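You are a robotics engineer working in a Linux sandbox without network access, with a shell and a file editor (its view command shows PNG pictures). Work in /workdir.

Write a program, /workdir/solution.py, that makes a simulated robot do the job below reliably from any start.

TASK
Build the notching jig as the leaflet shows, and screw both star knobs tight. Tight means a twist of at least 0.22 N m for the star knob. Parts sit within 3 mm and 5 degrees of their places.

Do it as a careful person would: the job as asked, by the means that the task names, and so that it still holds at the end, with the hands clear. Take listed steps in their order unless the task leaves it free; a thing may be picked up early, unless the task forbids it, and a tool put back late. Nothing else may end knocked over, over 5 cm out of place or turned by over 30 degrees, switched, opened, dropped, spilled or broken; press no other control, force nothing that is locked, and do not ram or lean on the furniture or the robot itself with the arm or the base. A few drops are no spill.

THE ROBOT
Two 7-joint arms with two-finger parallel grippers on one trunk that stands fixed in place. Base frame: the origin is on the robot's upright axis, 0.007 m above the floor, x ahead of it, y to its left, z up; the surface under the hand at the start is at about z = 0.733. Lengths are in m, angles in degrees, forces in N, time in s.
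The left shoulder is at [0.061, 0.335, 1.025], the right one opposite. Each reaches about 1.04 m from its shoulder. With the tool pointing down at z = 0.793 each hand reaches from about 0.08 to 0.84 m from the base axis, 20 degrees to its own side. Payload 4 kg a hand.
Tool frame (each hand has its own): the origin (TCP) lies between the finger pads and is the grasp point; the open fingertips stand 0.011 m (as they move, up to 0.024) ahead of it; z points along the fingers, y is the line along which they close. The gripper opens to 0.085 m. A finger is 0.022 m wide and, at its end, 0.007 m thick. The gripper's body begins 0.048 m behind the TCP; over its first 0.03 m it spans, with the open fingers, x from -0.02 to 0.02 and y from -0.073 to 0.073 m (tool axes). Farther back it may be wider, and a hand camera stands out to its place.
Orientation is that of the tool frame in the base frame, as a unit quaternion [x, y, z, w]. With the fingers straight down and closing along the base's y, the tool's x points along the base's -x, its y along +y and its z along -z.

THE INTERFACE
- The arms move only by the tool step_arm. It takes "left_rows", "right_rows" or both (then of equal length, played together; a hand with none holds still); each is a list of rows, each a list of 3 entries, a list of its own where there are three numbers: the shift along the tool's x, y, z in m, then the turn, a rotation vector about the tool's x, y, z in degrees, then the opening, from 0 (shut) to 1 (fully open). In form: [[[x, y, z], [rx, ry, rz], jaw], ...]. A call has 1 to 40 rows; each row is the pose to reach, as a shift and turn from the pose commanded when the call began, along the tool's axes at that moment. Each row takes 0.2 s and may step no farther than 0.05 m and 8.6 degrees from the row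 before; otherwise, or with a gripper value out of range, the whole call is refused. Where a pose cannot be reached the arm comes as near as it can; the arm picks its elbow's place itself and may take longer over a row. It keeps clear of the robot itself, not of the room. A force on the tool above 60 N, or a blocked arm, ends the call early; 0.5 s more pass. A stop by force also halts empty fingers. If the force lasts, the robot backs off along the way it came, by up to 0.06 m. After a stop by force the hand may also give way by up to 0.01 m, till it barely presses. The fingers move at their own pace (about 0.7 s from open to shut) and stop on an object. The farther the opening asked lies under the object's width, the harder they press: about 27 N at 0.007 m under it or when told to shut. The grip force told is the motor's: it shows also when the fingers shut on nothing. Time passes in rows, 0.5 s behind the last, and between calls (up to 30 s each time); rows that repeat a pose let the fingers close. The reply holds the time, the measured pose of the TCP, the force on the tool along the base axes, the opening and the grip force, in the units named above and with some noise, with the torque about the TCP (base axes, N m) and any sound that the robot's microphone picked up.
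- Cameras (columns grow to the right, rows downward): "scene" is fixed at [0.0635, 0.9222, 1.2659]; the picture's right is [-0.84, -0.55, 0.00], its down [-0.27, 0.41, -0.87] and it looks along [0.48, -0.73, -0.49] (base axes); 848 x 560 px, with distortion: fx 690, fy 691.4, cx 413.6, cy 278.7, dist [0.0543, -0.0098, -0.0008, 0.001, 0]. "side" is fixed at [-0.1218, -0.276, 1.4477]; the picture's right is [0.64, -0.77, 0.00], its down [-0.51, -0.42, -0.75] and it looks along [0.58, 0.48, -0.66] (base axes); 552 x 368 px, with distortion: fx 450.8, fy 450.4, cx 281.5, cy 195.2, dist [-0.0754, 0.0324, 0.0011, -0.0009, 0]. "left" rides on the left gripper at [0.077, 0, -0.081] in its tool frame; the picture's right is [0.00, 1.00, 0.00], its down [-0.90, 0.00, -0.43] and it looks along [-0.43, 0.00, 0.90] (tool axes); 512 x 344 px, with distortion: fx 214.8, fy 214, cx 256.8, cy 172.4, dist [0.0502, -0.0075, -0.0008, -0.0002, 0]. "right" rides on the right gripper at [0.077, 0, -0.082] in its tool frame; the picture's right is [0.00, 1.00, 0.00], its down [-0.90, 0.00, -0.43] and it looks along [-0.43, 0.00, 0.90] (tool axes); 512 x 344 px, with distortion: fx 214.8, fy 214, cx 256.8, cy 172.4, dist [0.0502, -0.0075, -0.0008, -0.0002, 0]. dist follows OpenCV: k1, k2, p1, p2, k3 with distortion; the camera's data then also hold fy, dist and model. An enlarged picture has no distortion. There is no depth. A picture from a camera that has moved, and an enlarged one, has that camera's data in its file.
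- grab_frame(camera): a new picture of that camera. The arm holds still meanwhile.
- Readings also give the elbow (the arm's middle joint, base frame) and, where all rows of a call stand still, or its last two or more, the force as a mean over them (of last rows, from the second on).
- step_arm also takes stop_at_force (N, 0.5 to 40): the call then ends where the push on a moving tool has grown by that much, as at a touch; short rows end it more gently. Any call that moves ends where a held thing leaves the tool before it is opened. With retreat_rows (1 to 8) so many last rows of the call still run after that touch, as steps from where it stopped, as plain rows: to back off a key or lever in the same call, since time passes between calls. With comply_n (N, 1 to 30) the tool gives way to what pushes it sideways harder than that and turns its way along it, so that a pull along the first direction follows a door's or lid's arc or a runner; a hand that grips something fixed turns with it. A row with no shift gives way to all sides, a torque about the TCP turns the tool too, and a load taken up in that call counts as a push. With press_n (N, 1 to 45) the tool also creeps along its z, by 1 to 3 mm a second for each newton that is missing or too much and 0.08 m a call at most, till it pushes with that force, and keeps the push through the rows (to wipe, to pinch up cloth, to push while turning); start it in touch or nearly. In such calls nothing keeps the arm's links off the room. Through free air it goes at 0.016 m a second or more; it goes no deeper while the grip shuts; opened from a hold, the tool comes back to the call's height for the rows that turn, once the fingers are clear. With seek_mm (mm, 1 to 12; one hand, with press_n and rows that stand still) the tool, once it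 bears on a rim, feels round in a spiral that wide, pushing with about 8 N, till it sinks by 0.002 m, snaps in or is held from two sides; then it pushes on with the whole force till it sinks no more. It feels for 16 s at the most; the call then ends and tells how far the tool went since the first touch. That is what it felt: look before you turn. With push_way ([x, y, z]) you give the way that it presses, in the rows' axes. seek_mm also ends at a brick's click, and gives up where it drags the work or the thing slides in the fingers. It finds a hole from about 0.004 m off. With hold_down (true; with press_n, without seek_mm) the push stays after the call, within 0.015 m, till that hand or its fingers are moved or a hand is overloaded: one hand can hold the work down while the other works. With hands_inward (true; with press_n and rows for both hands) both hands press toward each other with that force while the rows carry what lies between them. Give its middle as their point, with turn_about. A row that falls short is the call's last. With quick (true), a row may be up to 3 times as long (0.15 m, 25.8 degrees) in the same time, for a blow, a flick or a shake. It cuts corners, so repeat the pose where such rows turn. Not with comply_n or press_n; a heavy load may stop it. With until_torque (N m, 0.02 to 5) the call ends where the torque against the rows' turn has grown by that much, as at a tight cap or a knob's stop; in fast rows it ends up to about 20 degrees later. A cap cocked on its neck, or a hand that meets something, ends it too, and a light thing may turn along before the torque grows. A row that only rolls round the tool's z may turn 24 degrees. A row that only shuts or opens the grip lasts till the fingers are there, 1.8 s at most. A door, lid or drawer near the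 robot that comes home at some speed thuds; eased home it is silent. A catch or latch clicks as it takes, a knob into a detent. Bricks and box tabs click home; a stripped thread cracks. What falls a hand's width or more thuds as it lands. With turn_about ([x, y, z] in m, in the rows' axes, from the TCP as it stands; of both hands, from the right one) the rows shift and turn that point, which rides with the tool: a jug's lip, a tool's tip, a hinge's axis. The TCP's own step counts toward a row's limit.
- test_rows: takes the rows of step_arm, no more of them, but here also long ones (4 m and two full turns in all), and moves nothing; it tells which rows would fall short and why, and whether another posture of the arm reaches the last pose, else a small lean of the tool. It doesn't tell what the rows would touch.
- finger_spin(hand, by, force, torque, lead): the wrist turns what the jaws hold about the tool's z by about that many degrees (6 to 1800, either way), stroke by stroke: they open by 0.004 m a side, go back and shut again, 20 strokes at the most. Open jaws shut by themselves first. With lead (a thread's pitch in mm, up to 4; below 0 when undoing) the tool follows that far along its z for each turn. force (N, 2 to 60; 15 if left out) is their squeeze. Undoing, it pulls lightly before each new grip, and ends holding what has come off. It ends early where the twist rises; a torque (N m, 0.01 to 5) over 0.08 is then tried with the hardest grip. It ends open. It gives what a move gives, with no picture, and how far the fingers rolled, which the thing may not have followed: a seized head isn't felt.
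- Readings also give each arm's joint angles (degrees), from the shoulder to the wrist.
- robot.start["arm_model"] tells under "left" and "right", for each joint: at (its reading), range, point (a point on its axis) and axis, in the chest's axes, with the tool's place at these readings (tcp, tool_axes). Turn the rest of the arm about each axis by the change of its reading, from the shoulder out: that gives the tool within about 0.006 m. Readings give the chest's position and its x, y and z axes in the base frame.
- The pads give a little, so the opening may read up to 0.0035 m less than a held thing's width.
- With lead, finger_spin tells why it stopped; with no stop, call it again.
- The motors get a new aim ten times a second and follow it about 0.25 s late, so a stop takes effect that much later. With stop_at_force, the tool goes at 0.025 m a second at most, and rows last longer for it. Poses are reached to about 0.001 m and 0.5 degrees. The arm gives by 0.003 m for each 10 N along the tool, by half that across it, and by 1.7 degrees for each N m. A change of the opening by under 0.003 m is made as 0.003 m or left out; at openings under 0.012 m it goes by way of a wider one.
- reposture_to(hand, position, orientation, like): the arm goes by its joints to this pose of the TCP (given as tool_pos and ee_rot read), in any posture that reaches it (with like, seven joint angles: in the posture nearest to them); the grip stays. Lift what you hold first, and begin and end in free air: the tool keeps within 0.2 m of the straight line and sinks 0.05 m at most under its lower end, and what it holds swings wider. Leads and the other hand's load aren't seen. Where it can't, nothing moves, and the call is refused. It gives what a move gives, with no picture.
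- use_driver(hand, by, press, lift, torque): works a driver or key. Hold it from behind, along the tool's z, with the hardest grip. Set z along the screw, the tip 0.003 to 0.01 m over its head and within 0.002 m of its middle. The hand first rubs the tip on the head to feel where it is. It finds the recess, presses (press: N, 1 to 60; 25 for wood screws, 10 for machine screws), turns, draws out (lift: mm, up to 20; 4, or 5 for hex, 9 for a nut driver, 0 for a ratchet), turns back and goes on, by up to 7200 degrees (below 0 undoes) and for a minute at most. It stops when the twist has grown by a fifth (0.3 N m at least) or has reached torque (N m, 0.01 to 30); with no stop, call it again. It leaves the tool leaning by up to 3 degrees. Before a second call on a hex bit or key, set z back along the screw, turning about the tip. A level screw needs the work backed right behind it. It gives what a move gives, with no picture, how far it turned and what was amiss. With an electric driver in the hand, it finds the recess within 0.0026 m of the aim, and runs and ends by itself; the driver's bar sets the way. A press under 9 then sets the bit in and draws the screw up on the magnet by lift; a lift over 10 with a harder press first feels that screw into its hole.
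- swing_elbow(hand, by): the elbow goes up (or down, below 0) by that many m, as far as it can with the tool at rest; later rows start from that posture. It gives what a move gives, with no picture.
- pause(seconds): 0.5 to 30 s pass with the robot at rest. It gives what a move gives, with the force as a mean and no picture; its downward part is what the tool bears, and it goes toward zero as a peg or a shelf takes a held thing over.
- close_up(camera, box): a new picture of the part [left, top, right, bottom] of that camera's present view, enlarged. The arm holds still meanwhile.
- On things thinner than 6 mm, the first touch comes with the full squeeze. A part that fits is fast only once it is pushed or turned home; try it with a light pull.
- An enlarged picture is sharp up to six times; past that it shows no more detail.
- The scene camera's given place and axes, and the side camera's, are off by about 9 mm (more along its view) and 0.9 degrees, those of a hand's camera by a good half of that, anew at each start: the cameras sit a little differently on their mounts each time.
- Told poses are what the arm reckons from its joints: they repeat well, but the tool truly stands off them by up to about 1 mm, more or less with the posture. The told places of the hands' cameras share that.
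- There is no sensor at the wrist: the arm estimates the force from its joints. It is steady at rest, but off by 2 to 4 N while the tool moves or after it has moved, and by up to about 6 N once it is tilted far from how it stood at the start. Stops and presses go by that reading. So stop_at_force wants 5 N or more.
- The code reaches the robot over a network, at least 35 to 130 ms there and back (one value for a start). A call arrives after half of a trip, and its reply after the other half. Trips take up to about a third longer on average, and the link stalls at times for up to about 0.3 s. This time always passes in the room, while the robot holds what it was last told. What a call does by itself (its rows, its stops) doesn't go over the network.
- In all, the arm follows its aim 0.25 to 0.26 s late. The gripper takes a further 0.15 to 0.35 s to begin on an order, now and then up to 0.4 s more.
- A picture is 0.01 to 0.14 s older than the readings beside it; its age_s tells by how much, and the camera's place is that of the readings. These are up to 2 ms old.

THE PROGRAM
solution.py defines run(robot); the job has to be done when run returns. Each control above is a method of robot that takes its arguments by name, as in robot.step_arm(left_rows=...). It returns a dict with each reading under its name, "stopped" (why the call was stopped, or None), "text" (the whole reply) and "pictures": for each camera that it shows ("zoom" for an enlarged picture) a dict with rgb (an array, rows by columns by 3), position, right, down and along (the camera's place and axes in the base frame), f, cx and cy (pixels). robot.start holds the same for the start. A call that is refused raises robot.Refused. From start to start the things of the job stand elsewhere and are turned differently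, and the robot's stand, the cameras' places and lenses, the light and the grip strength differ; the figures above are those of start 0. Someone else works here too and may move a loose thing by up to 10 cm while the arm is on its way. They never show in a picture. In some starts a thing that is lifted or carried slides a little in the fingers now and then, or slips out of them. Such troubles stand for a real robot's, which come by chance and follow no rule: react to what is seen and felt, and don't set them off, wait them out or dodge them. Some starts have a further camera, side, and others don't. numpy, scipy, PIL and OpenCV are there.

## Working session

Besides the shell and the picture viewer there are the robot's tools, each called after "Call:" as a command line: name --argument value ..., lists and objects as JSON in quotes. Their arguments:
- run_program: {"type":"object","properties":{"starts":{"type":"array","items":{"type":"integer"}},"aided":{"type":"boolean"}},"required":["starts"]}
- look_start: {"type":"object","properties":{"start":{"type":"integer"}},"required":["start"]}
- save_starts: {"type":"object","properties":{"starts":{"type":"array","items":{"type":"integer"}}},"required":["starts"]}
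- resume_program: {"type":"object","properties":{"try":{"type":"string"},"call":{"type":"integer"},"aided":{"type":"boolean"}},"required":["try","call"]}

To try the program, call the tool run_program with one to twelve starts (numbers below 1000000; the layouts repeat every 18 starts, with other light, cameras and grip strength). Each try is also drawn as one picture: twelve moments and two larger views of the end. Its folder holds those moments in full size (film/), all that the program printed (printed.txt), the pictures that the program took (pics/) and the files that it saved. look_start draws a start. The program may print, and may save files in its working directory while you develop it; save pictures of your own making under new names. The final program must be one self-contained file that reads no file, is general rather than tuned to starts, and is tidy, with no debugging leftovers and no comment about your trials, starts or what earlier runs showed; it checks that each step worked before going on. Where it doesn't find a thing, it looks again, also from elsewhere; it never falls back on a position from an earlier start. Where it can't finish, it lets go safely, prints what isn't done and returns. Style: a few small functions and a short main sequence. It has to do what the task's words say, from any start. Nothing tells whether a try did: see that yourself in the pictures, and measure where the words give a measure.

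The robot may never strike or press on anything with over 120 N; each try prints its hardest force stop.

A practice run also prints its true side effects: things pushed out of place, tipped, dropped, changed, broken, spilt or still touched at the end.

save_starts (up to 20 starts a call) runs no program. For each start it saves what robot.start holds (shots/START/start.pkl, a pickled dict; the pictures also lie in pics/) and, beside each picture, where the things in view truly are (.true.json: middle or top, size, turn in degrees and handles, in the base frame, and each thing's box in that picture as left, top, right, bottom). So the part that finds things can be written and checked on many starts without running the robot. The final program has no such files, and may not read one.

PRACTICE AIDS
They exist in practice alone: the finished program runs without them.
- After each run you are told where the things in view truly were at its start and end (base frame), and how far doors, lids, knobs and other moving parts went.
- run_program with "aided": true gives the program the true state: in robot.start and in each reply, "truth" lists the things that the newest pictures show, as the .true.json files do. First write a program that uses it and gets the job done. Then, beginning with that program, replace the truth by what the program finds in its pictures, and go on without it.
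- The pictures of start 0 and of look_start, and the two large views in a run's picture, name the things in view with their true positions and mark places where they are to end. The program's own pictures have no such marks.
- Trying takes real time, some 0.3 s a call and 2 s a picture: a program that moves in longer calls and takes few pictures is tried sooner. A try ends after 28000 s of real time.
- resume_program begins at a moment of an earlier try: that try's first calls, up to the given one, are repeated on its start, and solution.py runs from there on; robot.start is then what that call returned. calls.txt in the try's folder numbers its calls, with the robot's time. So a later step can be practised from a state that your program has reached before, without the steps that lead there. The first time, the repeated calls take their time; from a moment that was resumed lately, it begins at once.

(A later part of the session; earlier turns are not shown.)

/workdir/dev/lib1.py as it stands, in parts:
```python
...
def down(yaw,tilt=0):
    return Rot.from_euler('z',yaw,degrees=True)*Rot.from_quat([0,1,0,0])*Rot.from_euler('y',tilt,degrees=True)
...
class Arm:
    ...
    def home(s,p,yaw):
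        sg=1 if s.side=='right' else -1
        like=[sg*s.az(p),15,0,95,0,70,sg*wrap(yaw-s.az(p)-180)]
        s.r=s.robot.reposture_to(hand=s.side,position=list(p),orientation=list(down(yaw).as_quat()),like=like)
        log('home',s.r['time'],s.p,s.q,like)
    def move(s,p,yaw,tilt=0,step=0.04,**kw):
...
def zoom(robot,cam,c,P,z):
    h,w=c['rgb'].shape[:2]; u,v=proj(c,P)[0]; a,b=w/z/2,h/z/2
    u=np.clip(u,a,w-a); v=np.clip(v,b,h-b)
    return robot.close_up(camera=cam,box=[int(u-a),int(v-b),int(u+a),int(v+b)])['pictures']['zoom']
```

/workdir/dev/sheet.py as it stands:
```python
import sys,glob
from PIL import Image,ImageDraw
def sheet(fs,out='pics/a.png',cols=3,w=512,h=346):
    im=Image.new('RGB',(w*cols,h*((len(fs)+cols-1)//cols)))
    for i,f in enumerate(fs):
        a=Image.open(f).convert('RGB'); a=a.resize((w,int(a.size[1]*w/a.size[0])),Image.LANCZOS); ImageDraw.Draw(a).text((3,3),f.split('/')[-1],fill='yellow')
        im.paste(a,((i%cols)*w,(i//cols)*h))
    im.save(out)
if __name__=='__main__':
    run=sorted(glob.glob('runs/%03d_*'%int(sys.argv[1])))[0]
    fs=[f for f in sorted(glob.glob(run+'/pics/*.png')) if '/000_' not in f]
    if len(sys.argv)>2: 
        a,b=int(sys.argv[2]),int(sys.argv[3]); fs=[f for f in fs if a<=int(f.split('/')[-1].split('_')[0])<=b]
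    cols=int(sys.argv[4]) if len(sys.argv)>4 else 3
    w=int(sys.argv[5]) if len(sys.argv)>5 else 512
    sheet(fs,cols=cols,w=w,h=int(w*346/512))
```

View /workdir/pics/a.png

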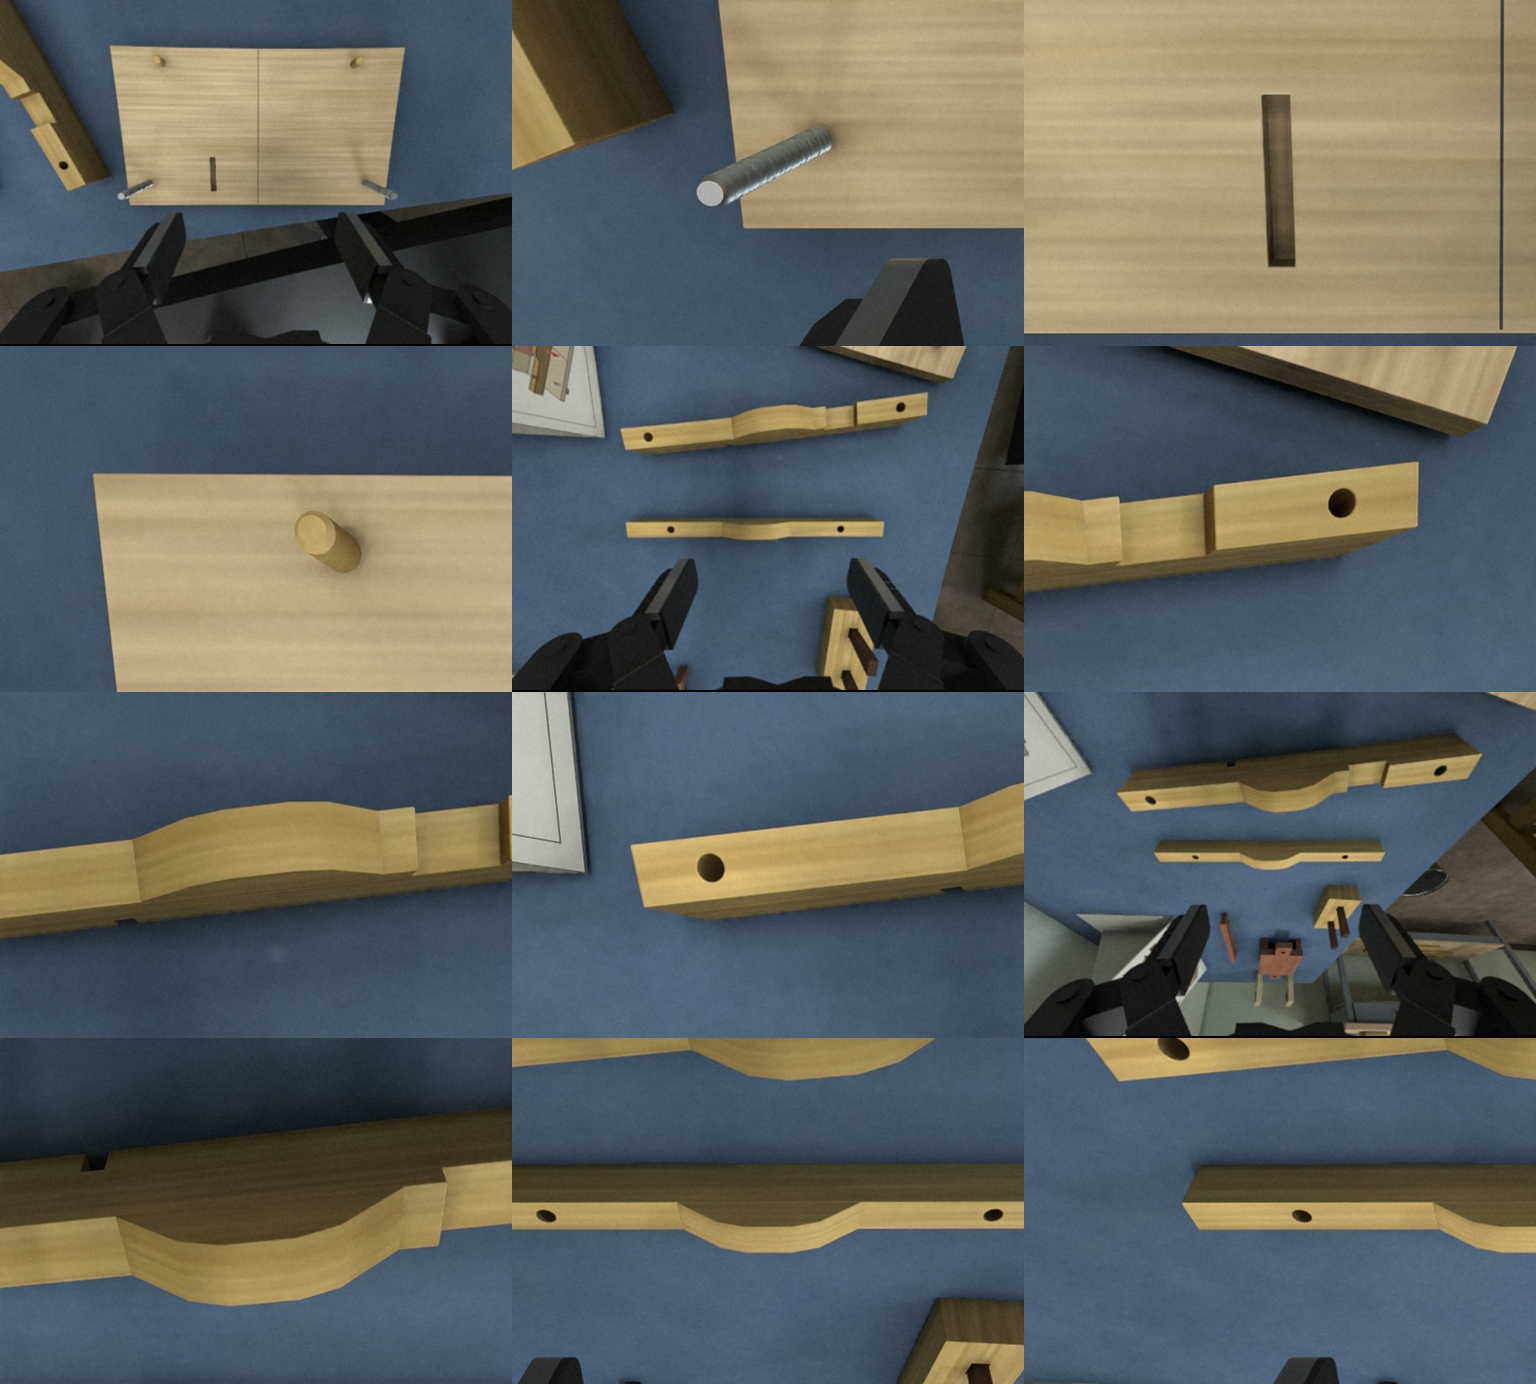

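```bash
cd /workdir && cat > dev/colors.py <<'E'
import json,glob,pickle,numpy as np,sys
from PIL import Image
sys.path.insert(0,'dev')
from lib0 import proj
im=Image.new('RGB',(384*4,258*5))
for s in range(18):
    d=pickle.load(open(f'shots/{s}/start.pkl','rb'))
    line=f'{s:2d}'
    for cam in('left','right'):
        c=d['pictures'][cam]; a=c['rgb'].astype(float)
        b=(a[...,2]-a[...,0])/(a[...,2]+a[...,0]+10)
        m=(b>0.12)&(a[...,2]>50)
        line+=f" | tab {np.median(a[m],0).astype(int)} b{np.percentile(b[m],[5,50,95]).round(2)} fing {np.median(a[305:325,20:50].reshape(-1,3),0).astype(int)}"
        if cam=='right':
            im.paste(Image.fromarray(c['rgb']).resize((384,258),Image.LANCZOS),((s%4)*384,(s//4)*258))
    print(line)
im.save('pics/a.png')
E
python3 dev/colors.py
```

```text
 0 | tab [ 70  89 109] b[0.18 0.2  0.23] fing [25 26 27] | tab [ 73  92 113] b[0.17 0.2  0.23] fing [33 36 37]
 1 | tab [ 67  84 100] b[0.17 0.19 0.21] fing [19 20 19] | tab [ 67  83 101] b[0.17 0.19 0.21] fing [18 19 18]
 2 | tab [ 71  87 102] b[0.16 0.17 0.19] fing [103 112 102] | tab [ 86 105 124] b[0.15 0.17 0.19] fing [35 25 16]
 3 | tab [ 67  89 108] b[0.2  0.23 0.25] fing [19 23 22] | tab [ 92 120 146] b[0.18 0.21 0.23] fing [22 24 23]
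 4 | tab [ 69  87 101] b[0.15 0.18 0.2 ] fing [12 13 11] | tab [ 90 114 133] b[0.16 0.18 0.2 ] fing [42 41 40]
 5 | tab [ 85 105 126] b[0.16 0.18 0.21] fing [118 131 123] | tab [122 147 172] b[0.14 0.16 0.18] fing [41 42 41]
 6 | tab [62 77 91] b[0.16 0.18 0.21] fing [11 12 11] | tab [ 75 100 125] b[0.2  0.24 0.27] fing [14 16 16]
 7 | tab [63 79 92] b[0.15 0.18 0.2 ] fing [12 13 11] | tab [ 78  97 109] b[0.13 0.15 0.18] fing [39 41 38]
 8 | tab [ 68  91 116] b[0.22 0.24 0.27] fing [29 33 36] | tab [ 80 104 131] b[0.2  0.23 0.25] fing [41 46 48]
 9 | tab [60 78 93] b[0.19 0.21 0.23] fing [ 98 111  99] | tab [ 62  81 102] b[0.2  0.23 0.25] fing [16 18 18]
10 | tab [ 72  90 108] b[0.16 0.2  0.23] fing [28 29 30] | tab [ 76  94 111] b[0.14 0.18 0.21] fing [38 40 39]
11 | tab [ 71  92 115] b[0.19 0.22 0.24] fing [112 125 116] | tab [ 76  97 120] b[0.19 0.21 0.24] fing [30 30 30]
12 | tab [ 86 106 130] b[0.18 0.2  0.22] fing [21 21 19] | tab [ 75  97 121] b[0.2  0.22 0.24] fing [32 33 31]
13 | tab [ 67  86 104] b[0.18 0.2  0.23] fing [26 28 29] | tab [ 77  97 113] b[0.16 0.18 0.2 ] fing [19 19 17]
14 | tab [66 80 95] b[0.15 0.18 0.2 ] fing [108 107  96] | tab [ 65  83 101] b[0.18 0.21 0.23] fing [16 19 20]
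15 | tab [ 81  96 114] b[0.15 0.17 0.19] fing [6 6 5] | tab [ 97 118 139] b[0.14 0.17 0.19] fing [26 14  8]
16 | tab [71 85 97] b[0.13 0.15 0.17] fing [13 13 11] | tab [ 83  98 114] b[0.13 0.15 0.17] fing [12 12 10]
17 | tab [ 74  91 108] b[0.15 0.17 0.19] fing [38 38 38] | tab [ 72  93 113] b[0.18 0.21 0.23] fing [11 12 12]
```

View /workdir/pics/a.png

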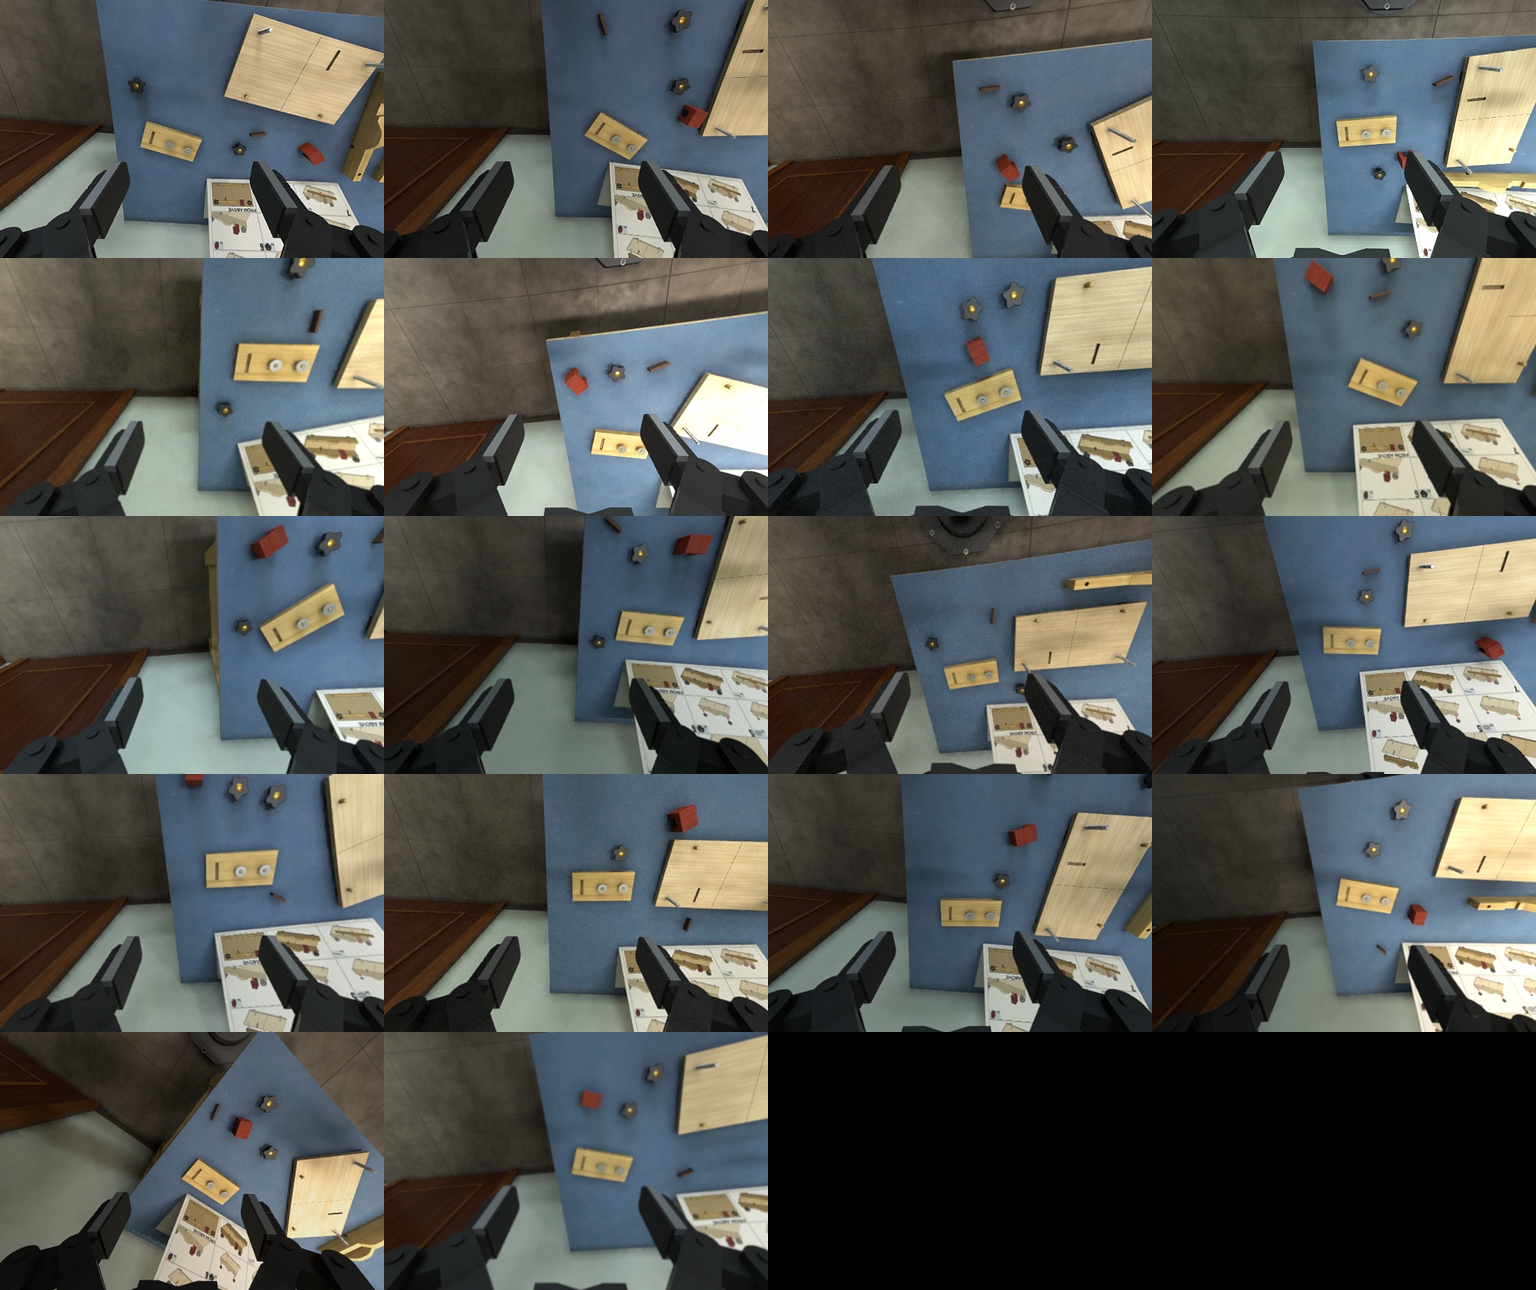

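```bash
cd /workdir && mkdir -p dev/src && cat > dev/src/a_geometry.py <<'E'
"""Builds the notching jig in the leaflet's order and tightens its star knobs.

The parts are found by their outlines on the blue table and measured by fitting their edges in
the hand cameras' pictures. Poses are 4 x 4 matrices in the base frame; all lengths are in mm.
"""
import itertools

import cv2
import numpy as np
from numpy.linalg import inv, norm
from scipy.spatial import ConvexHull
from scipy.spatial.transform import Rotation

UP = np.array([0.0, 0.0, 1.0])


class Trouble(Exception):
    """A step did not work out."""


# ---------------------------------------------------------------- poses

def pose(shift=(0, 0, 0), turn=(0, 0, 0)):
    """The pose with this shift and this rotation vector (degrees)."""
    T = np.eye(4)
    T[:3, :3] = cv2.Rodrigues(np.radians(np.array(turn, float)))[0]
    T[:3, 3] = shift
    return T


def at(x=0, y=0, z=0, yaw=0):
    return pose((x, y, z), (0, 0, yaw))


def offset(A, B):
    """Shift and rotation vector that lead from A to B, along A's axes."""
    T = inv(A) @ B
    return np.r_[T[:3, 3], Rotation.from_matrix(T[:3, :3]).as_rotvec(degrees=True)]


def apply(T, points):
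    return np.asarray(points, float) @ T[:3, :3].T + T[:3, 3]


def wrap(angle, period=360):
    return (angle + period / 2) % period - period / 2


def bearing(v):
    return np.degrees(np.arctan2(v[1], v[0]))


def unit(v):
    return v / np.maximum(norm(v, axis=-1, keepdims=True), 1e-9)


# ---------------------------------------------------------------- shapes

class Shape:
    """Convex solids, with points and tangents along the edges that show in a picture."""

    def __init__(self):
        self.solids, self.corners, self.posts = [], [], []
        self.edges = np.zeros((0, 6))

    def solid(self, corners):
        self.corners.append(np.array(list(corners), float))
        self.solids.append(np.unique(ConvexHull(self.corners[-1]).equations.round(5), axis=0))
        return self

    def line(self, *points):
        for a, b in zip(np.array(points, float), np.array(points[1:], float)):
            n = int(norm(b - a) / 0.713) + 1
            along = a + np.outer((np.arange(n) + 0.5) / n, b - a)
            self.edges = np.r_[self.edges, np.c_[along, np.tile(unit(b - a), (n, 1))]]
        return self

    def loop(self, *points):
        return self.line(*points, points[0])

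    def ring(self, x, y, z, r):
        return self.loop(*circle(x, y, z, r, 48))

    def post(self, x, y, z0, z1, r):
        self.posts.append((x, y, z0, z1, r))
        return self.solid(np.r_[circle(x, y, z0, r, 10), circle(x, y, z1, r, 10)])

    def block(self, xs, ys, zs):
        return self.solid(itertools.product(xs, ys, zs))

    def profile(self, outline, width):
        """The edges of an outline in x and z that is drawn out along y."""
        for y in (-width / 2, width / 2):
            self.loop(*[(x, y, z) for x, z in outline])
        ways = unit(np.roll(outline, -1, axis=0) - np.array(outline, float))
        for (x, z), before, after in zip(outline, np.roll(ways, 1, axis=0), ways):
            if before @ after < 0.5:
                self.line((x, -width / 2, z), (x, width / 2, z))
        return self

    def edges_from(self, eye):
        """All edges, with the flanks of the posts as this eye sees them."""
        edges = [self.edges]
        for x, y, z0, z1, r in self.posts:
            way = eye[:2] - (x, y)
            spread = np.arccos(min(1, r / norm(way)))
            for a in np.radians(bearing(way)) + np.array([-spread, spread]):
                edges.append([(x + r * np.cos(a), y + r * np.sin(a), z, 0, 0, 1)
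                              for z in np.linspace(z0, z1, int((z1 - z0) / 0.713) + 1)])
        return np.vstack(edges)

    def hides(self, points, eye):
        """Which points cannot be seen from the eye (all in the shape's own frame)."""
        hidden = np.zeros(len(points), bool)
        rays = unit(eye - points)
        for planes in self.solids:
            rate = rays @ planes[:, :3].T + 1e-9
            meets = -(points @ planes[:, :3].T + planes[:, 3]) / rate
            enters = np.where(rate < 0, meets, 0).max(axis=1).clip(0)
            hidden |= np.where(rate > 0, meets, np.inf).min(axis=1) - enters > 0.7
        return hidden

    def distance(self, points):
        """About how far each point lies outside the shape."""
        return np.min([(points @ s[:, :3].T + s[:, 3]).max(axis=1) for s in self.solids], axis=0)


def circle(x, y, z, r, n):
    a = np.arange(n) * 2 * np.pi / n
    return np.c_[x + r * np.cos(a), y + r * np.sin(a), np.full(n, z)]


E
cat > dev/src/c_fit.py <<'E'
# ---------------------------------------------------------------- measuring by edges

class Body:
    """Something whose pose can be fitted: a part, a hand's stance, or a camera on its hand."""

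    def __init__(self, T, shape=None, name=""):
        self.T, self.shape, self.name = T, shape, name

    def hides(self, points, eye):
        back = inv(self.T)
        return self.shape.hides(apply(back, points), apply(back, eye))


class View:
    """A hand camera's picture. The hand's stance carries the fingers' shape."""

    def __init__(self, picture, stance, mount):
        self.stance, self.mount = stance, mount
        self.f, self.middle = picture["f"], np.array([picture["cx"], picture["cy"]]) - PIXEL_SHIFT
        self.rgb = balanced(picture["rgb"].astype(np.float32))

    @property
    def camera(self):
        return self.stance.T @ self.mount.T

    def project(self, points):
        p = apply(inv(self.camera), points)
        return self.middle + self.f * p[..., :2] / np.maximum(p[..., 2:], 1)

    def shows(self, points, others=(), rim=4):
        """Which points lie in the picture, hidden by neither the fingers nor the others."""
        px = self.project(points)
        seen = np.all((px > rim) & (px < np.array(self.rgb.shape[1::-1]) - 1 - rim), axis=1)
        for body in (self.stance, *others):
            seen[seen] = ~body.hides(points[seen], self.camera[:3, 3])
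        return seen


def blueness(rgb):
    return (rgb[..., 2] - rgb[..., 0]) / (rgb[..., 2] + rgb[..., 0] + 6)


def balanced(rgb):
    """The picture without its colour cast, as judged by the table."""
    table = (blueness(cv2.blur(rgb, (5, 5))) > 0.09) & (rgb[..., 2] > 45)
    if table.mean() < 0.03:
        return rgb
    gain = TABLE_COLOUR / np.median(rgb[table], axis=0)
    return rgb * (gain / gain[1]).astype(np.float32)


def like_table(rgb):
    return np.clip((blueness(rgb) - 0.08) / 0.07, 0, 1)


def sample(image, px):
    px = px.astype(np.float32)
    return cv2.remap(image, px[..., 0], px[..., 1], cv2.INTER_LINEAR, borderMode=cv2.BORDER_REPLICATE)


class Edges:
    """The visible edge points of a part in a view, and the contrast found across each of them."""

    def __init__(self, view, part, scene, reach):
        self.view, self.part = view, part
        eye = view.camera[:3, 3]
        edges = part.shape.edges_from(apply(inv(part.T), eye))
        edges = edges[view.shows(apply(part.T, edges[:, :3]))]
        edges = edges[::len(edges) // 500 + 1]
        edges = edges[view.shows(apply(part.T, edges[:, :3]), {part, *scene})]
        self.points = edges[:, :3]
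        if len(edges) == 0:
            return
        world, tangents = apply(part.T, self.points), edges[:, 3:] @ part.T[:3, :3].T
        self.px = view.project(world)
        along = unit(view.project(world + 0.1 * tangents) - self.px)
        self.normals = along[:, ::-1] * (1, -1)
        self.scale = view.f / apply(inv(view.camera), world)[:, 2]
        span = np.ceil(reach * np.median(self.scale)) + 4
        self.steps = np.arange(-span, span + 0.1, 0.5)
        across = self.px[:, None] + self.steps[:, None] * self.normals[:, None]
        colours = np.mean([sample(view.rgb, across + k * along[:, None]) for k in (-1.5, -0.5, 0.5, 1.5)], axis=0)
        colours = cv2.GaussianBlur(colours, (9, 1), 1.4)
        self.slope = norm(np.gradient(colours, 0.5, axis=1), axis=2)
        contrast = self.slope / (norm(colours, axis=2) + 40)
        peaks = (self.slope >= np.roll(self.slope, 1, 1)) & (self.slope > np.roll(self.slope, -1, 1))
        peaks[:, :2] = peaks[:, -2:] = False
        self.merit = peaks * contrast ** 2 / (contrast ** 2 + 0.04 ** 2) * self.plausible(world, colours, scene)

    def plausible(self, world, colours, scene):
        """Favours steps that have the table on just the side where the model has it."""
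        eye = self.view.camera[:3, 3]
        aside = self.normals @ self.view.camera[:3, :2].T * np.maximum(0.8, 1.2 / self.scale)[:, None]
        table = like_table(colours)
        merit = 1.0
        for sign in (-1, 1):
            behind = eye + 1.5 * (world + sign * aside - eye)
            covered = np.any([body.hides(behind, eye) for body in {self.part, *scene}], axis=0)
            seen = table[:, np.clip(np.arange(len(self.steps)) + sign * 5, 0, len(self.steps) - 1)]
            merit = merit * np.where(covered[:, None], 1 - 0.7 * seen, 0.4 + 0.6 * seen)
        return merit

    def match(self, reach):
        """For each point: how many pixels off the best step near it lies, and its merit."""
        now = ((self.view.project(apply(self.part.T, self.points)) - self.px) * self.normals).sum(axis=1)
        spread = np.maximum(reach * self.scale, 1.5)[:, None]
        rows = np.arange(len(now))
        k = np.argmax(self.merit * np.exp(-((self.steps - now[:, None]) / spread) ** 2), axis=1)
        k = k.clip(1, len(self.steps) - 2)
        a, b, c = (self.slope[rows, k + i] for i in (-1, 0, 1))
        fine = (0.25 * (a - c) / np.minimum(a - 2 * b + c, -1e-6)).clip(-0.5, 0.5)
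        return self.steps[k] + fine - now, self.merit[rows, k]

    def rates(self, free):
        """How the points move across their edges, in pixels, as each free body shifts and turns."""
        camera, world = self.view.camera, apply(self.part.T, self.points)
        p = apply(inv(camera), world)
        pull = np.c_[self.normals, -(self.normals * p[:, :2]).sum(axis=1) / p[:, 2]]
        pull = pull @ camera[:3, :3].T * (self.view.f / p[:, 2:])
        frames = {self.part: (self.part.T, 1), self.view.stance: (self.view.stance.T, -1), self.view.mount: (camera, -1)}
        J = np.zeros((len(p), len(free), 6))
        for i, body in enumerate(free):
            if body in frames:
                T, sign = frames[body]
                own = sign * pull @ T[:3, :3]
                J[:, i] = np.c_[own, np.radians(np.cross(apply(inv(T), world), own))]
        return J.reshape(len(p), -1)


def fit(views, parts, free, reach, scene=()):
    """Moves the free bodies ({body: leeway in its six ways}) till the parts' edges lie on those
    in the pictures, looking `reach` mm to each side. Returns the share of edge points that do."""
    before = {body: body.T for body in free}
    stiffness = 1 / np.concatenate([np.array(v, float) for v in free.values()]) ** 2
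    while True:
        found = [Edges(view, part, (*parts, *scene), 1.5 * reach) for view in views for part in parts]
        found = [edges for edges in found if len(edges.points)]
        for _ in range(8):
            H = np.diag(stiffness)
            g = stiffness * np.concatenate([offset(body.T, before[body]) for body in free])
            for edges in found:
                miss, merit = edges.match(reach)
                weight = merit / (1 + (miss / np.maximum(reach * edges.scale, 1)) ** 2) ** 2
                weight /= np.maximum(reach * edges.scale / 2, 1.2) ** 2
                J = edges.rates(free)
                H, g = H + J.T @ (J * weight[:, None]), g + J.T @ (weight * miss)
            for body, step in zip(free, np.linalg.solve(H, g).reshape(-1, 6)):
                body.T = body.T @ pose(step[:3], step[3:])
            reach *= 0.85
        if reach < 0.3:
            break
    hits = [(abs(miss) < np.maximum(1, 0.3 * edges.scale)) & (merit > 0.15)
            for edges in found for miss, merit in [edges.match(reach)]]
    return np.concatenate([np.zeros(10), *hits]).mean()


E
cat > dev/vis.py <<'E'
import numpy as np, cv2
from numpy.linalg import inv
def overlay(S,view,parts,scene=(),up=1,fingers=True):
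    im=np.clip(view.rgb,0,255).astype(np.uint8)
    if up!=1: im=cv2.resize(im,None,fx=up,fy=up,interpolation=cv2.INTER_CUBIC)
    im=np.ascontiguousarray(im)
    for p in parts:
        e=S.Edges(view,p,(*parts,*scene),1)
        if not len(e.points): continue
        miss,merit=e.match(0.3)
        ok=(abs(miss)<np.maximum(1,0.3*e.scale))&(merit>0.15)
        for (u,v),o in zip((e.px+0.5)*up-0.5,ok):
            u,v=int(round(u)),int(round(v))
            im[v,u]=(0,255,0) if o else (255,0,255)
    if fingers:
        for c in view.stance.shape.corners:
            w=S.apply(view.stance.T,c)
            px=((view.project(w)+0.5)*up).clip(-5000,5000).astype(np.int32)
            cv2.polylines(im,[cv2.convexHull(px)],True,(255,255,0),1)
    return im
def sheet(ims,out='/workdir/pics/a.png',cols=3,labels=None):
    h,w=ims[0].shape[:2]; rows=(len(ims)+cols-1)//cols
    a=np.zeros((h*rows,w*cols,3),np.uint8)
    for i,im in enumerate(ims):
        im=np.ascontiguousarray(im)
        if labels: cv2.putText(im,str(labels[i]),(3,12),0,0.45,(255,255,0))
        a[(i//cols)*h:(i//cols)*h+im.shape[0],(i%cols)*w:(i%cols)*w+im.shape[1]]=im[:h,:w]
    cv2.imwrite(out,a[...,::-1])
E
cat > dev/dims.py <<'E'
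import sys,types,pickle,numpy as np
sys.path.insert(0,'/workdir/dev')
from vis import *
S=types.ModuleType('S')
exec(open('/workdir/dev/src/a_geometry.py').read()+open('/workdir/dev/src/c_fit.py').read(),S.__dict__)
S.PIXEL_SHIFT=0.0; S.TABLE_COLOUR=np.array([72,92,112.])
globals().update({k:v for k,v in S.__dict__.items() if not k.startswith('__')})
np.set_printoptions(precision=2,suppress=True,linewidth=160)
def tip(w): return 24-57.15+np.sqrt(57.15**2-(w/2-6)**2)
def fingers(w):
    s=Shape(); t=tip(w)
    for g in(-1,1):
        s.block((-12,12),(g*(w/2-0.5),g*(w/2+9)),(t-40,t+1))
        s.solid([(x,g*y,z) for x in(-9,9) for y,z in((w/2+5,t-2),(w/2+15,t-12),(w/2+18,t-45),(w/2+5,t-45))])
        s.solid([(x,g*y,z) for x in(-21,21) for y,z in((w/2-1,t-39),(w/2+22,t-39),(w/2+34,t-52),(w/2+34,t-64),(50,-90),(5,-90))])
    s.block((-32,32),(-40,40),(-90,-46))
    return s
MOUNT=np.eye(4); MOUNT[:3,:3]=np.c_[[0,1,0],[-0.9036,0,-0.4284],[-0.4284,0,0.9036]]; MOUNT[:3,3]=[77,0,-81]
def cam(p):
    T=np.eye(4); T[:3,:3]=Rotation.from_matrix(np.c_[p['right'],p['down'],p['along']]).as_matrix(); T[:3,3]=p['position']*1000; return T
def load(f,mounts):
    V=pickle.load(open(f,'rb')); out=[]; 
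    for v in V:
        if 'dist' in v['pic']:
            st=Body(cam(v['pic'])@inv(MOUNT),fingers(85)); continue
        out.append(View(v['pic'],st,mounts[v['side']]))
    return out
def hump(h,half,top,n=7,m=None):
    x=np.linspace(half,-half,n+1); z=np.cos(x/half*np.pi/2); z=h+(top-h)*z/z.max()
    return list(zip(x,z))
def deck(d):
    s=Shape().profile([(-d['L'],d['z0']),(d['L'],d['z0']),(d['L'],0),(-d['L'],0)],2*d['W']).block((-150,150),(-85,85),(d['z0'],0))
    for g in(-1,1):
        s.post(g*d['sx'],d['sy'],0,d['sh']-2,d['sr']).ring(g*d['sx'],d['sy'],d['sh'],d['st']).ring(g*d['sx'],d['sy'],0,d['sr'])
        s.post(g*d['dx'],d['dy'],0,d['dh']-2,d['dr']).ring(g*d['dx'],d['dy'],0,d['dr'])
    s.loop(*[(d['ix']+a*d['iw'],y,0) for a,y in((-1,d['i0']),(1,d['i0']),(1,d['i1']),(-1,d['i1']))])
    return s
def fence(d):
    H=d['H']; hp=[(d['hw'],H),(d['x1'],d['z1']),(d['x2'],d['z2']),(d['x3'],d['z3'])]; hp=hp+[(-x,z) for x,z in hp[::-1]]
    s=Shape().profile([(-d['L'],0),(d['b0'],0),(d['b0'],d['bh']),(d['b1'],d['bh']),(d['b1'],0),(d['L'],0),(d['L'],H),*hp,(d['n0'],H),(d['n0'],d['nz']),(d['n1'],d['nz']),(d['n1'],H),(-d['L'],H)],d['W'])
    ys=(-d['W']/2,d['W']/2)
    s.block((-150,150),ys,(0,d['nz'])).block((-150,d['n1']),ys,(0,H)).block((d['n0'],150),ys,(0,H)).solid([(x,y,z) for x,z in hp for y in ys])
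    for g in(-1,1): s.ring(g*d['hx'],0,H,d['hr'])
    return s
def bridge(d):
    H=d['H']; hp=[(d['hw'],H),(d['x1'],d['z1']),(d['x2'],d['z2']),(d['x3'],d['z3'])]; hp=hp+[(-x,z) for x,z in hp[::-1]]
    s=Shape().profile([(-d['L'],0),(d['L'],0),(d['L'],H),*hp,(-d['L'],H)],d['W'])
    ys=(-d['W']/2,d['W']/2)
    s.block((-150,150),ys,(0,H)).solid([(x,y,z) for x,z in hp for y in ys])
    for g in(-1,1): s.ring(g*d['hx'],0,H,d['hr'])
    return s
from scipy.spatial import cKDTree
def refine(views,items,free,reach,scene=(),fscale=False):
    """one joint GN step over poses and dims. items: [(body,maker,dims,freekeys)]"""
    parts=[i[0] for i in items]; keys=[(i,k) for i,it in enumerate(items) for k in it[3]]
    var={(i,k):items[i][1]({**items[i][2],k:items[i][2][k]+1e-3}) for i,k in keys}
    n=6*len(free); N=n+len(keys)+1
    st=np.r_[1/np.concatenate([np.array(v,float) for v in free.values()])**2,np.full(len(keys),1/9),1e4 if fscale else 1e14]
    H=np.diag(st); g=np.zeros(N)
    g[:n]=st[:n]*np.concatenate([offset(b.T,getattr(b,'T0',b.T)) for b in free]); res=[]
    for v in views:
        for i,p in enumerate(parts):
            e=Edges(v,p,(*parts,*scene),reach*1.5)
            if not len(e.points): continue
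            miss,merit=e.match(reach); w=merit/(1+(miss/np.maximum(reach*e.scale,1))**2)**2/1.2**2
            J=np.zeros((len(miss),N)); J[:,:n]=e.rates(free)
            for j,(ii,k) in enumerate(keys):
                if ii!=i: continue
                Q=var[ii,k].edges_from(apply(inv(p.T),v.camera[:3,3]))[:,:3]
                dd,ix=cKDTree(Q).query(e.points)
                J[:,n+j]=((v.project(apply(p.T,Q[ix]))-e.px)*e.normals).sum(1)/1e-3*(dd<0.01)
            J[:,-1]=((e.px-v.middle)*e.normals).sum(1)
            H+=J.T@(J*w[:,None]); g+=J.T@(w*miss); res.append(miss[merit>0.3])
    x=np.linalg.solve(H,g)
    for b,s in zip(free,x[:n].reshape(-1,6)): b.T=b.T@pose(s[:3],s[3:])
    for (i,k),s in zip(keys,x[n:]): items[i][2][k]+=s
    for v in views: v.f*=1+x[-1]
    for b,m,d,_ in items: b.shape=m(d)
    return np.median(abs(np.concatenate(res)))
def show(d): return {k:round(float(v),2) for k,v in d.items()}
if __name__=='__main__':
    mount=Body(MOUNT.copy()); V=load('/workdir/dev/views0.pkl',{'left':mount})
    dd=dict(L=150,W=85,z0=-12,sx=125,sy=60,sh=55,sr=4,st=3,dx=100,dy=-74,dh=12,dr=4,ix=50,iw=3.3,i0=29.5,i1=70.5)
    df=dict(L=150,W=20,H=42,hw=45,x1=32,z1=51,x2=19,z2=58,x3=6.5,z3=62,b0=46.5,b1=53.5,bh=10,n0=-55,n1=-86,nz=34,hx=125,hr=4.5)
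    db=dict(L=150,W=18,H=24,hw=40,x1=28.5,z1=30,x2=17,z2=35,x3=5.7,z3=38,hx=100,hr=4.3)
    D=Body(at(354,213,733+18,75),deck(dd)); F=Body(at(496,426,733,6),fence(df)); B=Body(at(515,539,733,180),bridge(db))
    import time;t=time.time()
    flat=(5,5,5,.001,.001,2)
    print(fit(V,[D,F,B],{D:flat,F:flat,B:flat,mount:(5,5,5,.6,.6,.6)},6),time.time()-t)
    print(offset(MOUNT,mount.T))
    st=list(dict.fromkeys(v.stance for v in V))
    for s in st: s.T0=s.T
    free={D:flat,F:flat,B:flat,mount:(5,5,5,.6,.6,.6),**{s:(.4,.4,.4,.05,.05,.05) for s in st}}
    f0=V[0].f
    for r in(3,3,2,2,1.5,1,1,.6,.4,.3,.3,.3):
        print(r,refine(V,[(D,deck,dd,[k for k in dd if k!='L']),(F,fence,df,list(df)),(B,bridge,db,list(db))],free,r,fscale=r<1),V[0].f/f0)
    for b,d in((D,dd),(F,df),(B,db)): print(offset(np.eye(4),b.T),show(d))
    print(offset(MOUNT,mount.T))
    for s in st: print(offset(s.T0,s.T))
    sheet([overlay(S,V[k],[D,F,B]) for k in(0,2,3,5,8,20,21,27,30)])
E
python3 dev/dims.py
```

```text
0.7600685518423308 1.5168137550354004
[-1.9   0.38 -5.39 -0.16  0.39  0.16]
3 0.4964860650943592 1.0000000000862475
3 0.22353573888540268 1.000000000116837
2 0.19838270545005798 1.0000000001564542
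2 0.141655795276165 1.0000000001973348
1.5 0.13904397934675217 1.0000000002366252
1 0.1367519646883011 1.000000000270953
1 0.13526451587677002 1.0000000003037288
0.6 0.13414256274700165 1.0007328071579602
0.4 0.13349761068820953 1.0007922378883796
0.3 0.12983262538909912 1.0007632512587903
0.3 0.12859788537025452 1.000748890860965
0.3 0.12696104496717453 1.0007321090568324
[354.14 212.66 753.04   0.     0.    74.95] {'L': 150.0, 'W': 85.0, 'z0': -11.87, 'sx': 125.02, 'sy': 57.92, 'sh': 53.35, 'sr': 3.99, 'st': 3.01, 'dx': 100.07, 'dy': -70.11, 'dh': 12.0, 'dr': 4.0, 'ix': 52.0, 'iw': 3.29, 'i0': 27.54, 'i1': 68.49}
[496.25 425.79 733.27  -0.     0.     6.34] {'L': 149.9, 'W': 19.83, 'H': 41.74, 'hw': 40.91, 'x1': 28.22, 'z1': 52.42, 'x2': 22.02, 'z2': 57.67, 'x3': 10.04, 'z3': 61.75, 'b0': 48.1, 'b1': 55.95, 'bh': 12.54, 'n0': -52.53, 'n1': -83.45, 'nz': 33.55, 'hx': 125.15, 'hr': 4.46}
[ 515.21  538.8   733.37   -0.     -0.   -179.84] {'L': 149.8, 'W': 17.99, 'H': 23.81, 'hw': 40.22, 'x1': 22.76, 'z1': 34.39, 'x2': 21.66, 'z2': 34.9, 'x3': 9.88, 'z3': 37.65, 'hx': 100.06, 'hr': 4.22}
[-1.75  0.51 -5.45 -0.12  0.33  0.15]
[-0.07  0.13  0.22  0.02  0.07  0.02]
[ 0.04 -0.07  0.26 -0.    0.1  -0.01]
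[-0.02  0.16 -0.16  0.04 -0.06 -0.02]
[ 0.06 -0.18 -0.04 -0.11 -0.05 -0.  ]
[ 0.05 -0.13 -0.05  0.06 -0.03  0.03]
[-0.05 -0.1  -0.12  0.1  -0.03 -0.06]
[-0.01  0.18 -0.11 -0.11  0.01  0.05]
```

View /workdir/pics/a.png

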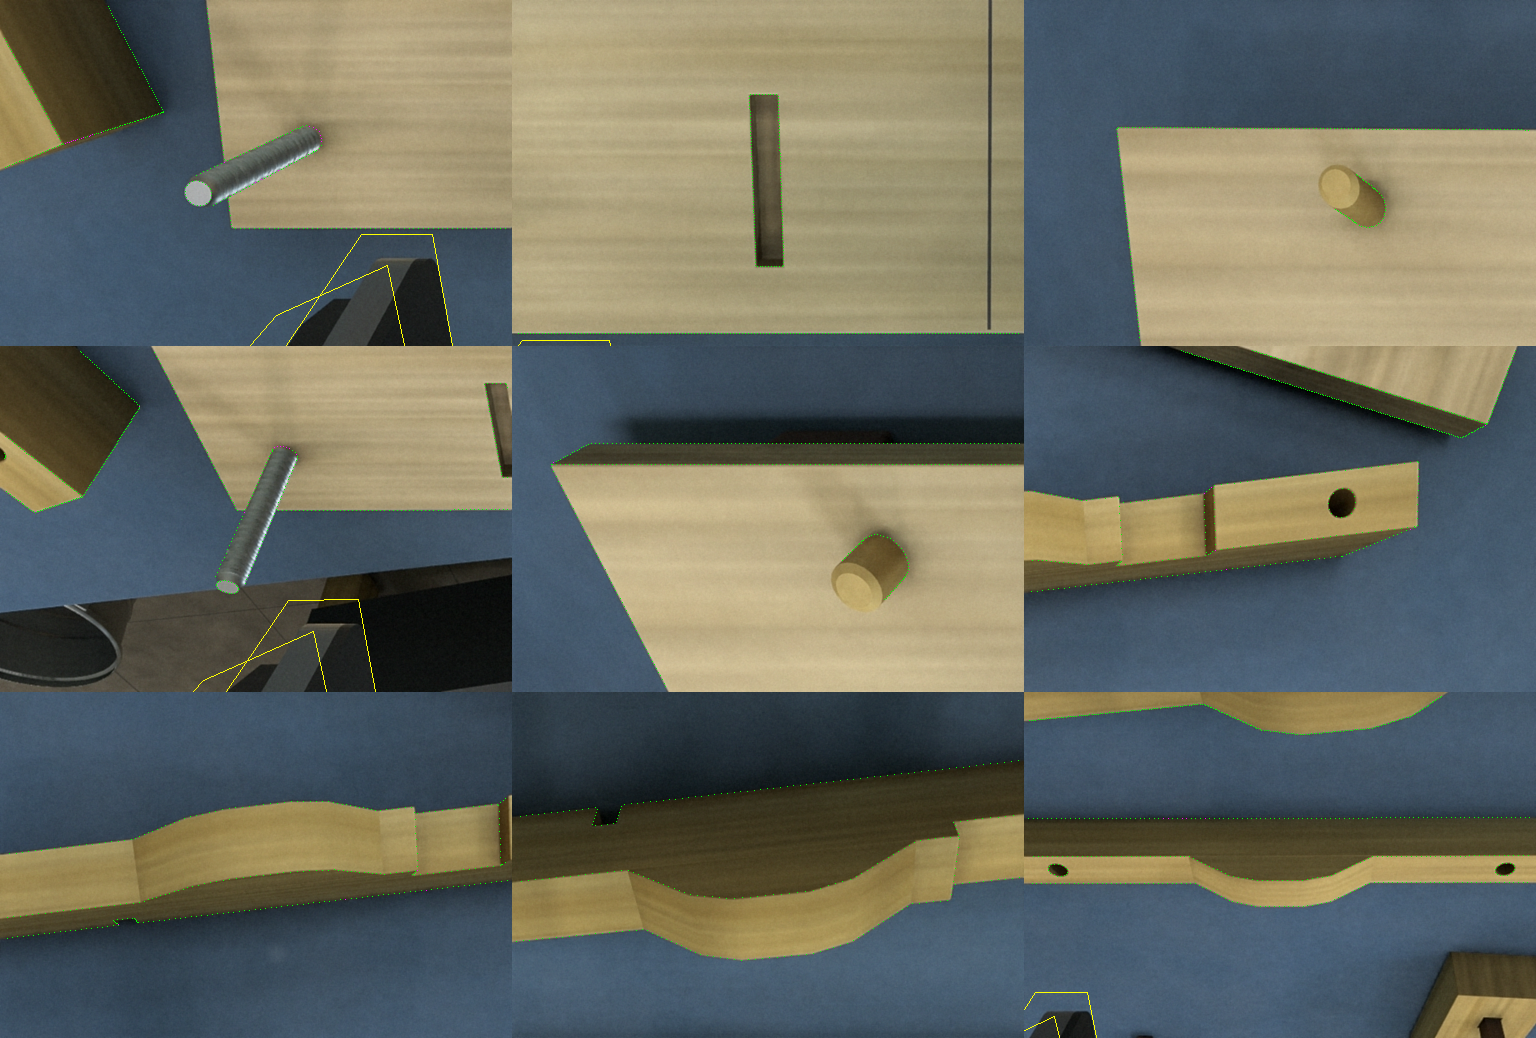

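```bash
cd /workdir
cat dev/lib1.py > solution.py; cat >> solution.py <<'E'
def run(robot):
    L,R=Arm(robot,'left'),Arm(robot,'right')
    R.home([0.35,-0.2,1.05],150)
    out=[]
    def look(A,target,yaw,dist,zs,tilt=0):
        Rr=down(yaw,tilt)
        v=np.array([-0.26,0,0.966])
        p=np.array(target)-Rr.apply(np.array([0.077,0,-0.081])+dist*v)
        A.move(p,yaw,tilt)
        A.r=robot.pause(seconds=0.5)
        c=robot.grab_frame(camera=A.side)['pictures'][A.side]
        out.append(dict(side=A.side,p=A.p,q=A.R.as_quat(),pic=c))
        for P,z in zs:
            out.append(dict(side=A.side,p=A.p,q=A.R.as_quat(),pic=zoom(robot,A.side,c,P,z)))
    f=[([0.45,0.1,0.75],1),([0.508, 0.151, 0.742],6),([0.555, 0.103, 0.746],6),([0.544, -0.07, 0.759],4),([0.562, 0.303, 0.757],6),([0.396,0.098,0.76],6)]
    T=[0.52,0.07,0.75]
    look(R,T,170,0.2,f,0)
    look(R,T,170,0.22,f,45)
    look(R,T,270,0.22,f,30)
    look(R,T,100,0.22,f,-25)
    look(R,[0.54,-0.07,0.76],190,0.18,[([0.54,-0.09,0.75],1.7),([0.553, -0.045, 0.759],6)],-30)
    look(R,[0.54,-0.07,0.76],190,0.18,[([0.54,-0.09,0.75],1.7),([0.553, -0.045, 0.759],6)],15)
    R.move([0.35,-0.3,1.05],150)
    L.home([0.42,0.4,1.05],200)
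    f=[([0.5,0.25,0.75],1),([0.562, 0.303, 0.757],4),([0.555, 0.103, 0.746],6),([0.508, 0.151, 0.742],6)]
    for yaw,t in((130,-25),(220,10),(310,-25)):
        look(L,[0.562, 0.303, 0.757],yaw,0.2,f,t)
    pickle.dump(out,open('views.pkl','wb'))
E
```

```text
(no output)
```

Call:
run_program --starts '[0]' --aided true

```text
start 0: the program crashed; ended at 31 s after 30 calls; force stops 0; side effects: none; picture: runs/008_start0/film.png
truly, at the start (base frame, m): jig deck middle [0.354, 0.213, 0.77], turned 75.0 degrees; low bridge middle [0.515, 0.539, 0.752], turned -180.0 degrees; dark index block middle [0.508, 0.151, 0.742], turned -172.0 degrees; notched fence middle [0.496, 0.426, 0.764], turned 6.0 degrees; stop block middle [0.562, 0.303, 0.757], turned -140.0 degrees; washer middle [0.553, -0.045, 0.759], turned -109.0 degrees; washer middle [0.535, -0.096, 0.759], turned -109.0 degrees; star knob middle [0.372, -0.166, 0.746], turned -116.0 degrees; star knob middle [0.555, 0.103, 0.746], turned -34.0 degrees; dark wedge middle [0.394, 0.671, 0.777], turned -96.0 degrees; dark wedge middle [0.4, 0.731, 0.777], turned -96.0 degrees; wedge holder middle [0.397, 0.701, 0.748], turned -96.0 degrees; washer holder middle [0.536, -0.094, 0.748], turned -109.0 degrees; leaflet middle [0.778, 0.223, 0.866], turned -92.0 degrees
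truly, at the end (base frame, m): jig deck middle [0.354, 0.213, 0.77], turned 75.0 degrees; low bridge middle [0.515, 0.539, 0.752], turned -180.0 degrees; dark index block middle [0.508, 0.151, 0.742], turned -172.0 degrees; notched fence middle [0.496, 0.426, 0.764], turned 6.0 degrees; stop block middle [0.562, 0.303, 0.757], turned -140.0 degrees; washer middle [0.553, -0.045, 0.759], turned -109.0 degrees; washer middle [0.535, -0.096, 0.759], turned -109.0 degrees; star knob middle [0.372, -0.166, 0.746], turned -116.0 degrees; star knob middle [0.555, 0.103, 0.746], turned -34.0 degrees; washer holder middle [0.536, -0.094, 0.748], turned -109.0 degrees; dark wedge middle [0.394, 0.671, 0.777], turned -96.0 degrees; leaflet middle [0.778, 0.223, 0.866], turned -92.0 degrees; dark wedge middle [0.4, 0.731, 0.777], turned -96.0 degrees; wedge holder middle [0.397, 0.701, 0.748], turned -96.0 degrees
Traceback (most recent call last):
  File "solution.py", line 63, in run
    look(R,T,100,0.22,f,-25)
    ~~~~^^^^^^^^^^^^^^^^^^^^
  File "solution.py", line 52, in look
    A.move(p,yaw,tilt)
    ~~~~~~^^^^^^^^^^^^
  File "solution.py", line 33, in move
    s.r=s.robot.step_arm(**{s.side+'_rows':rows},**kw)
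        ~~~~~~~~~~~~~~~~^^^^^^^^^^^^^^^^^^^^^^^^^^^^^^
Refused: row 1 steps farther than a row can; nothing moved
```

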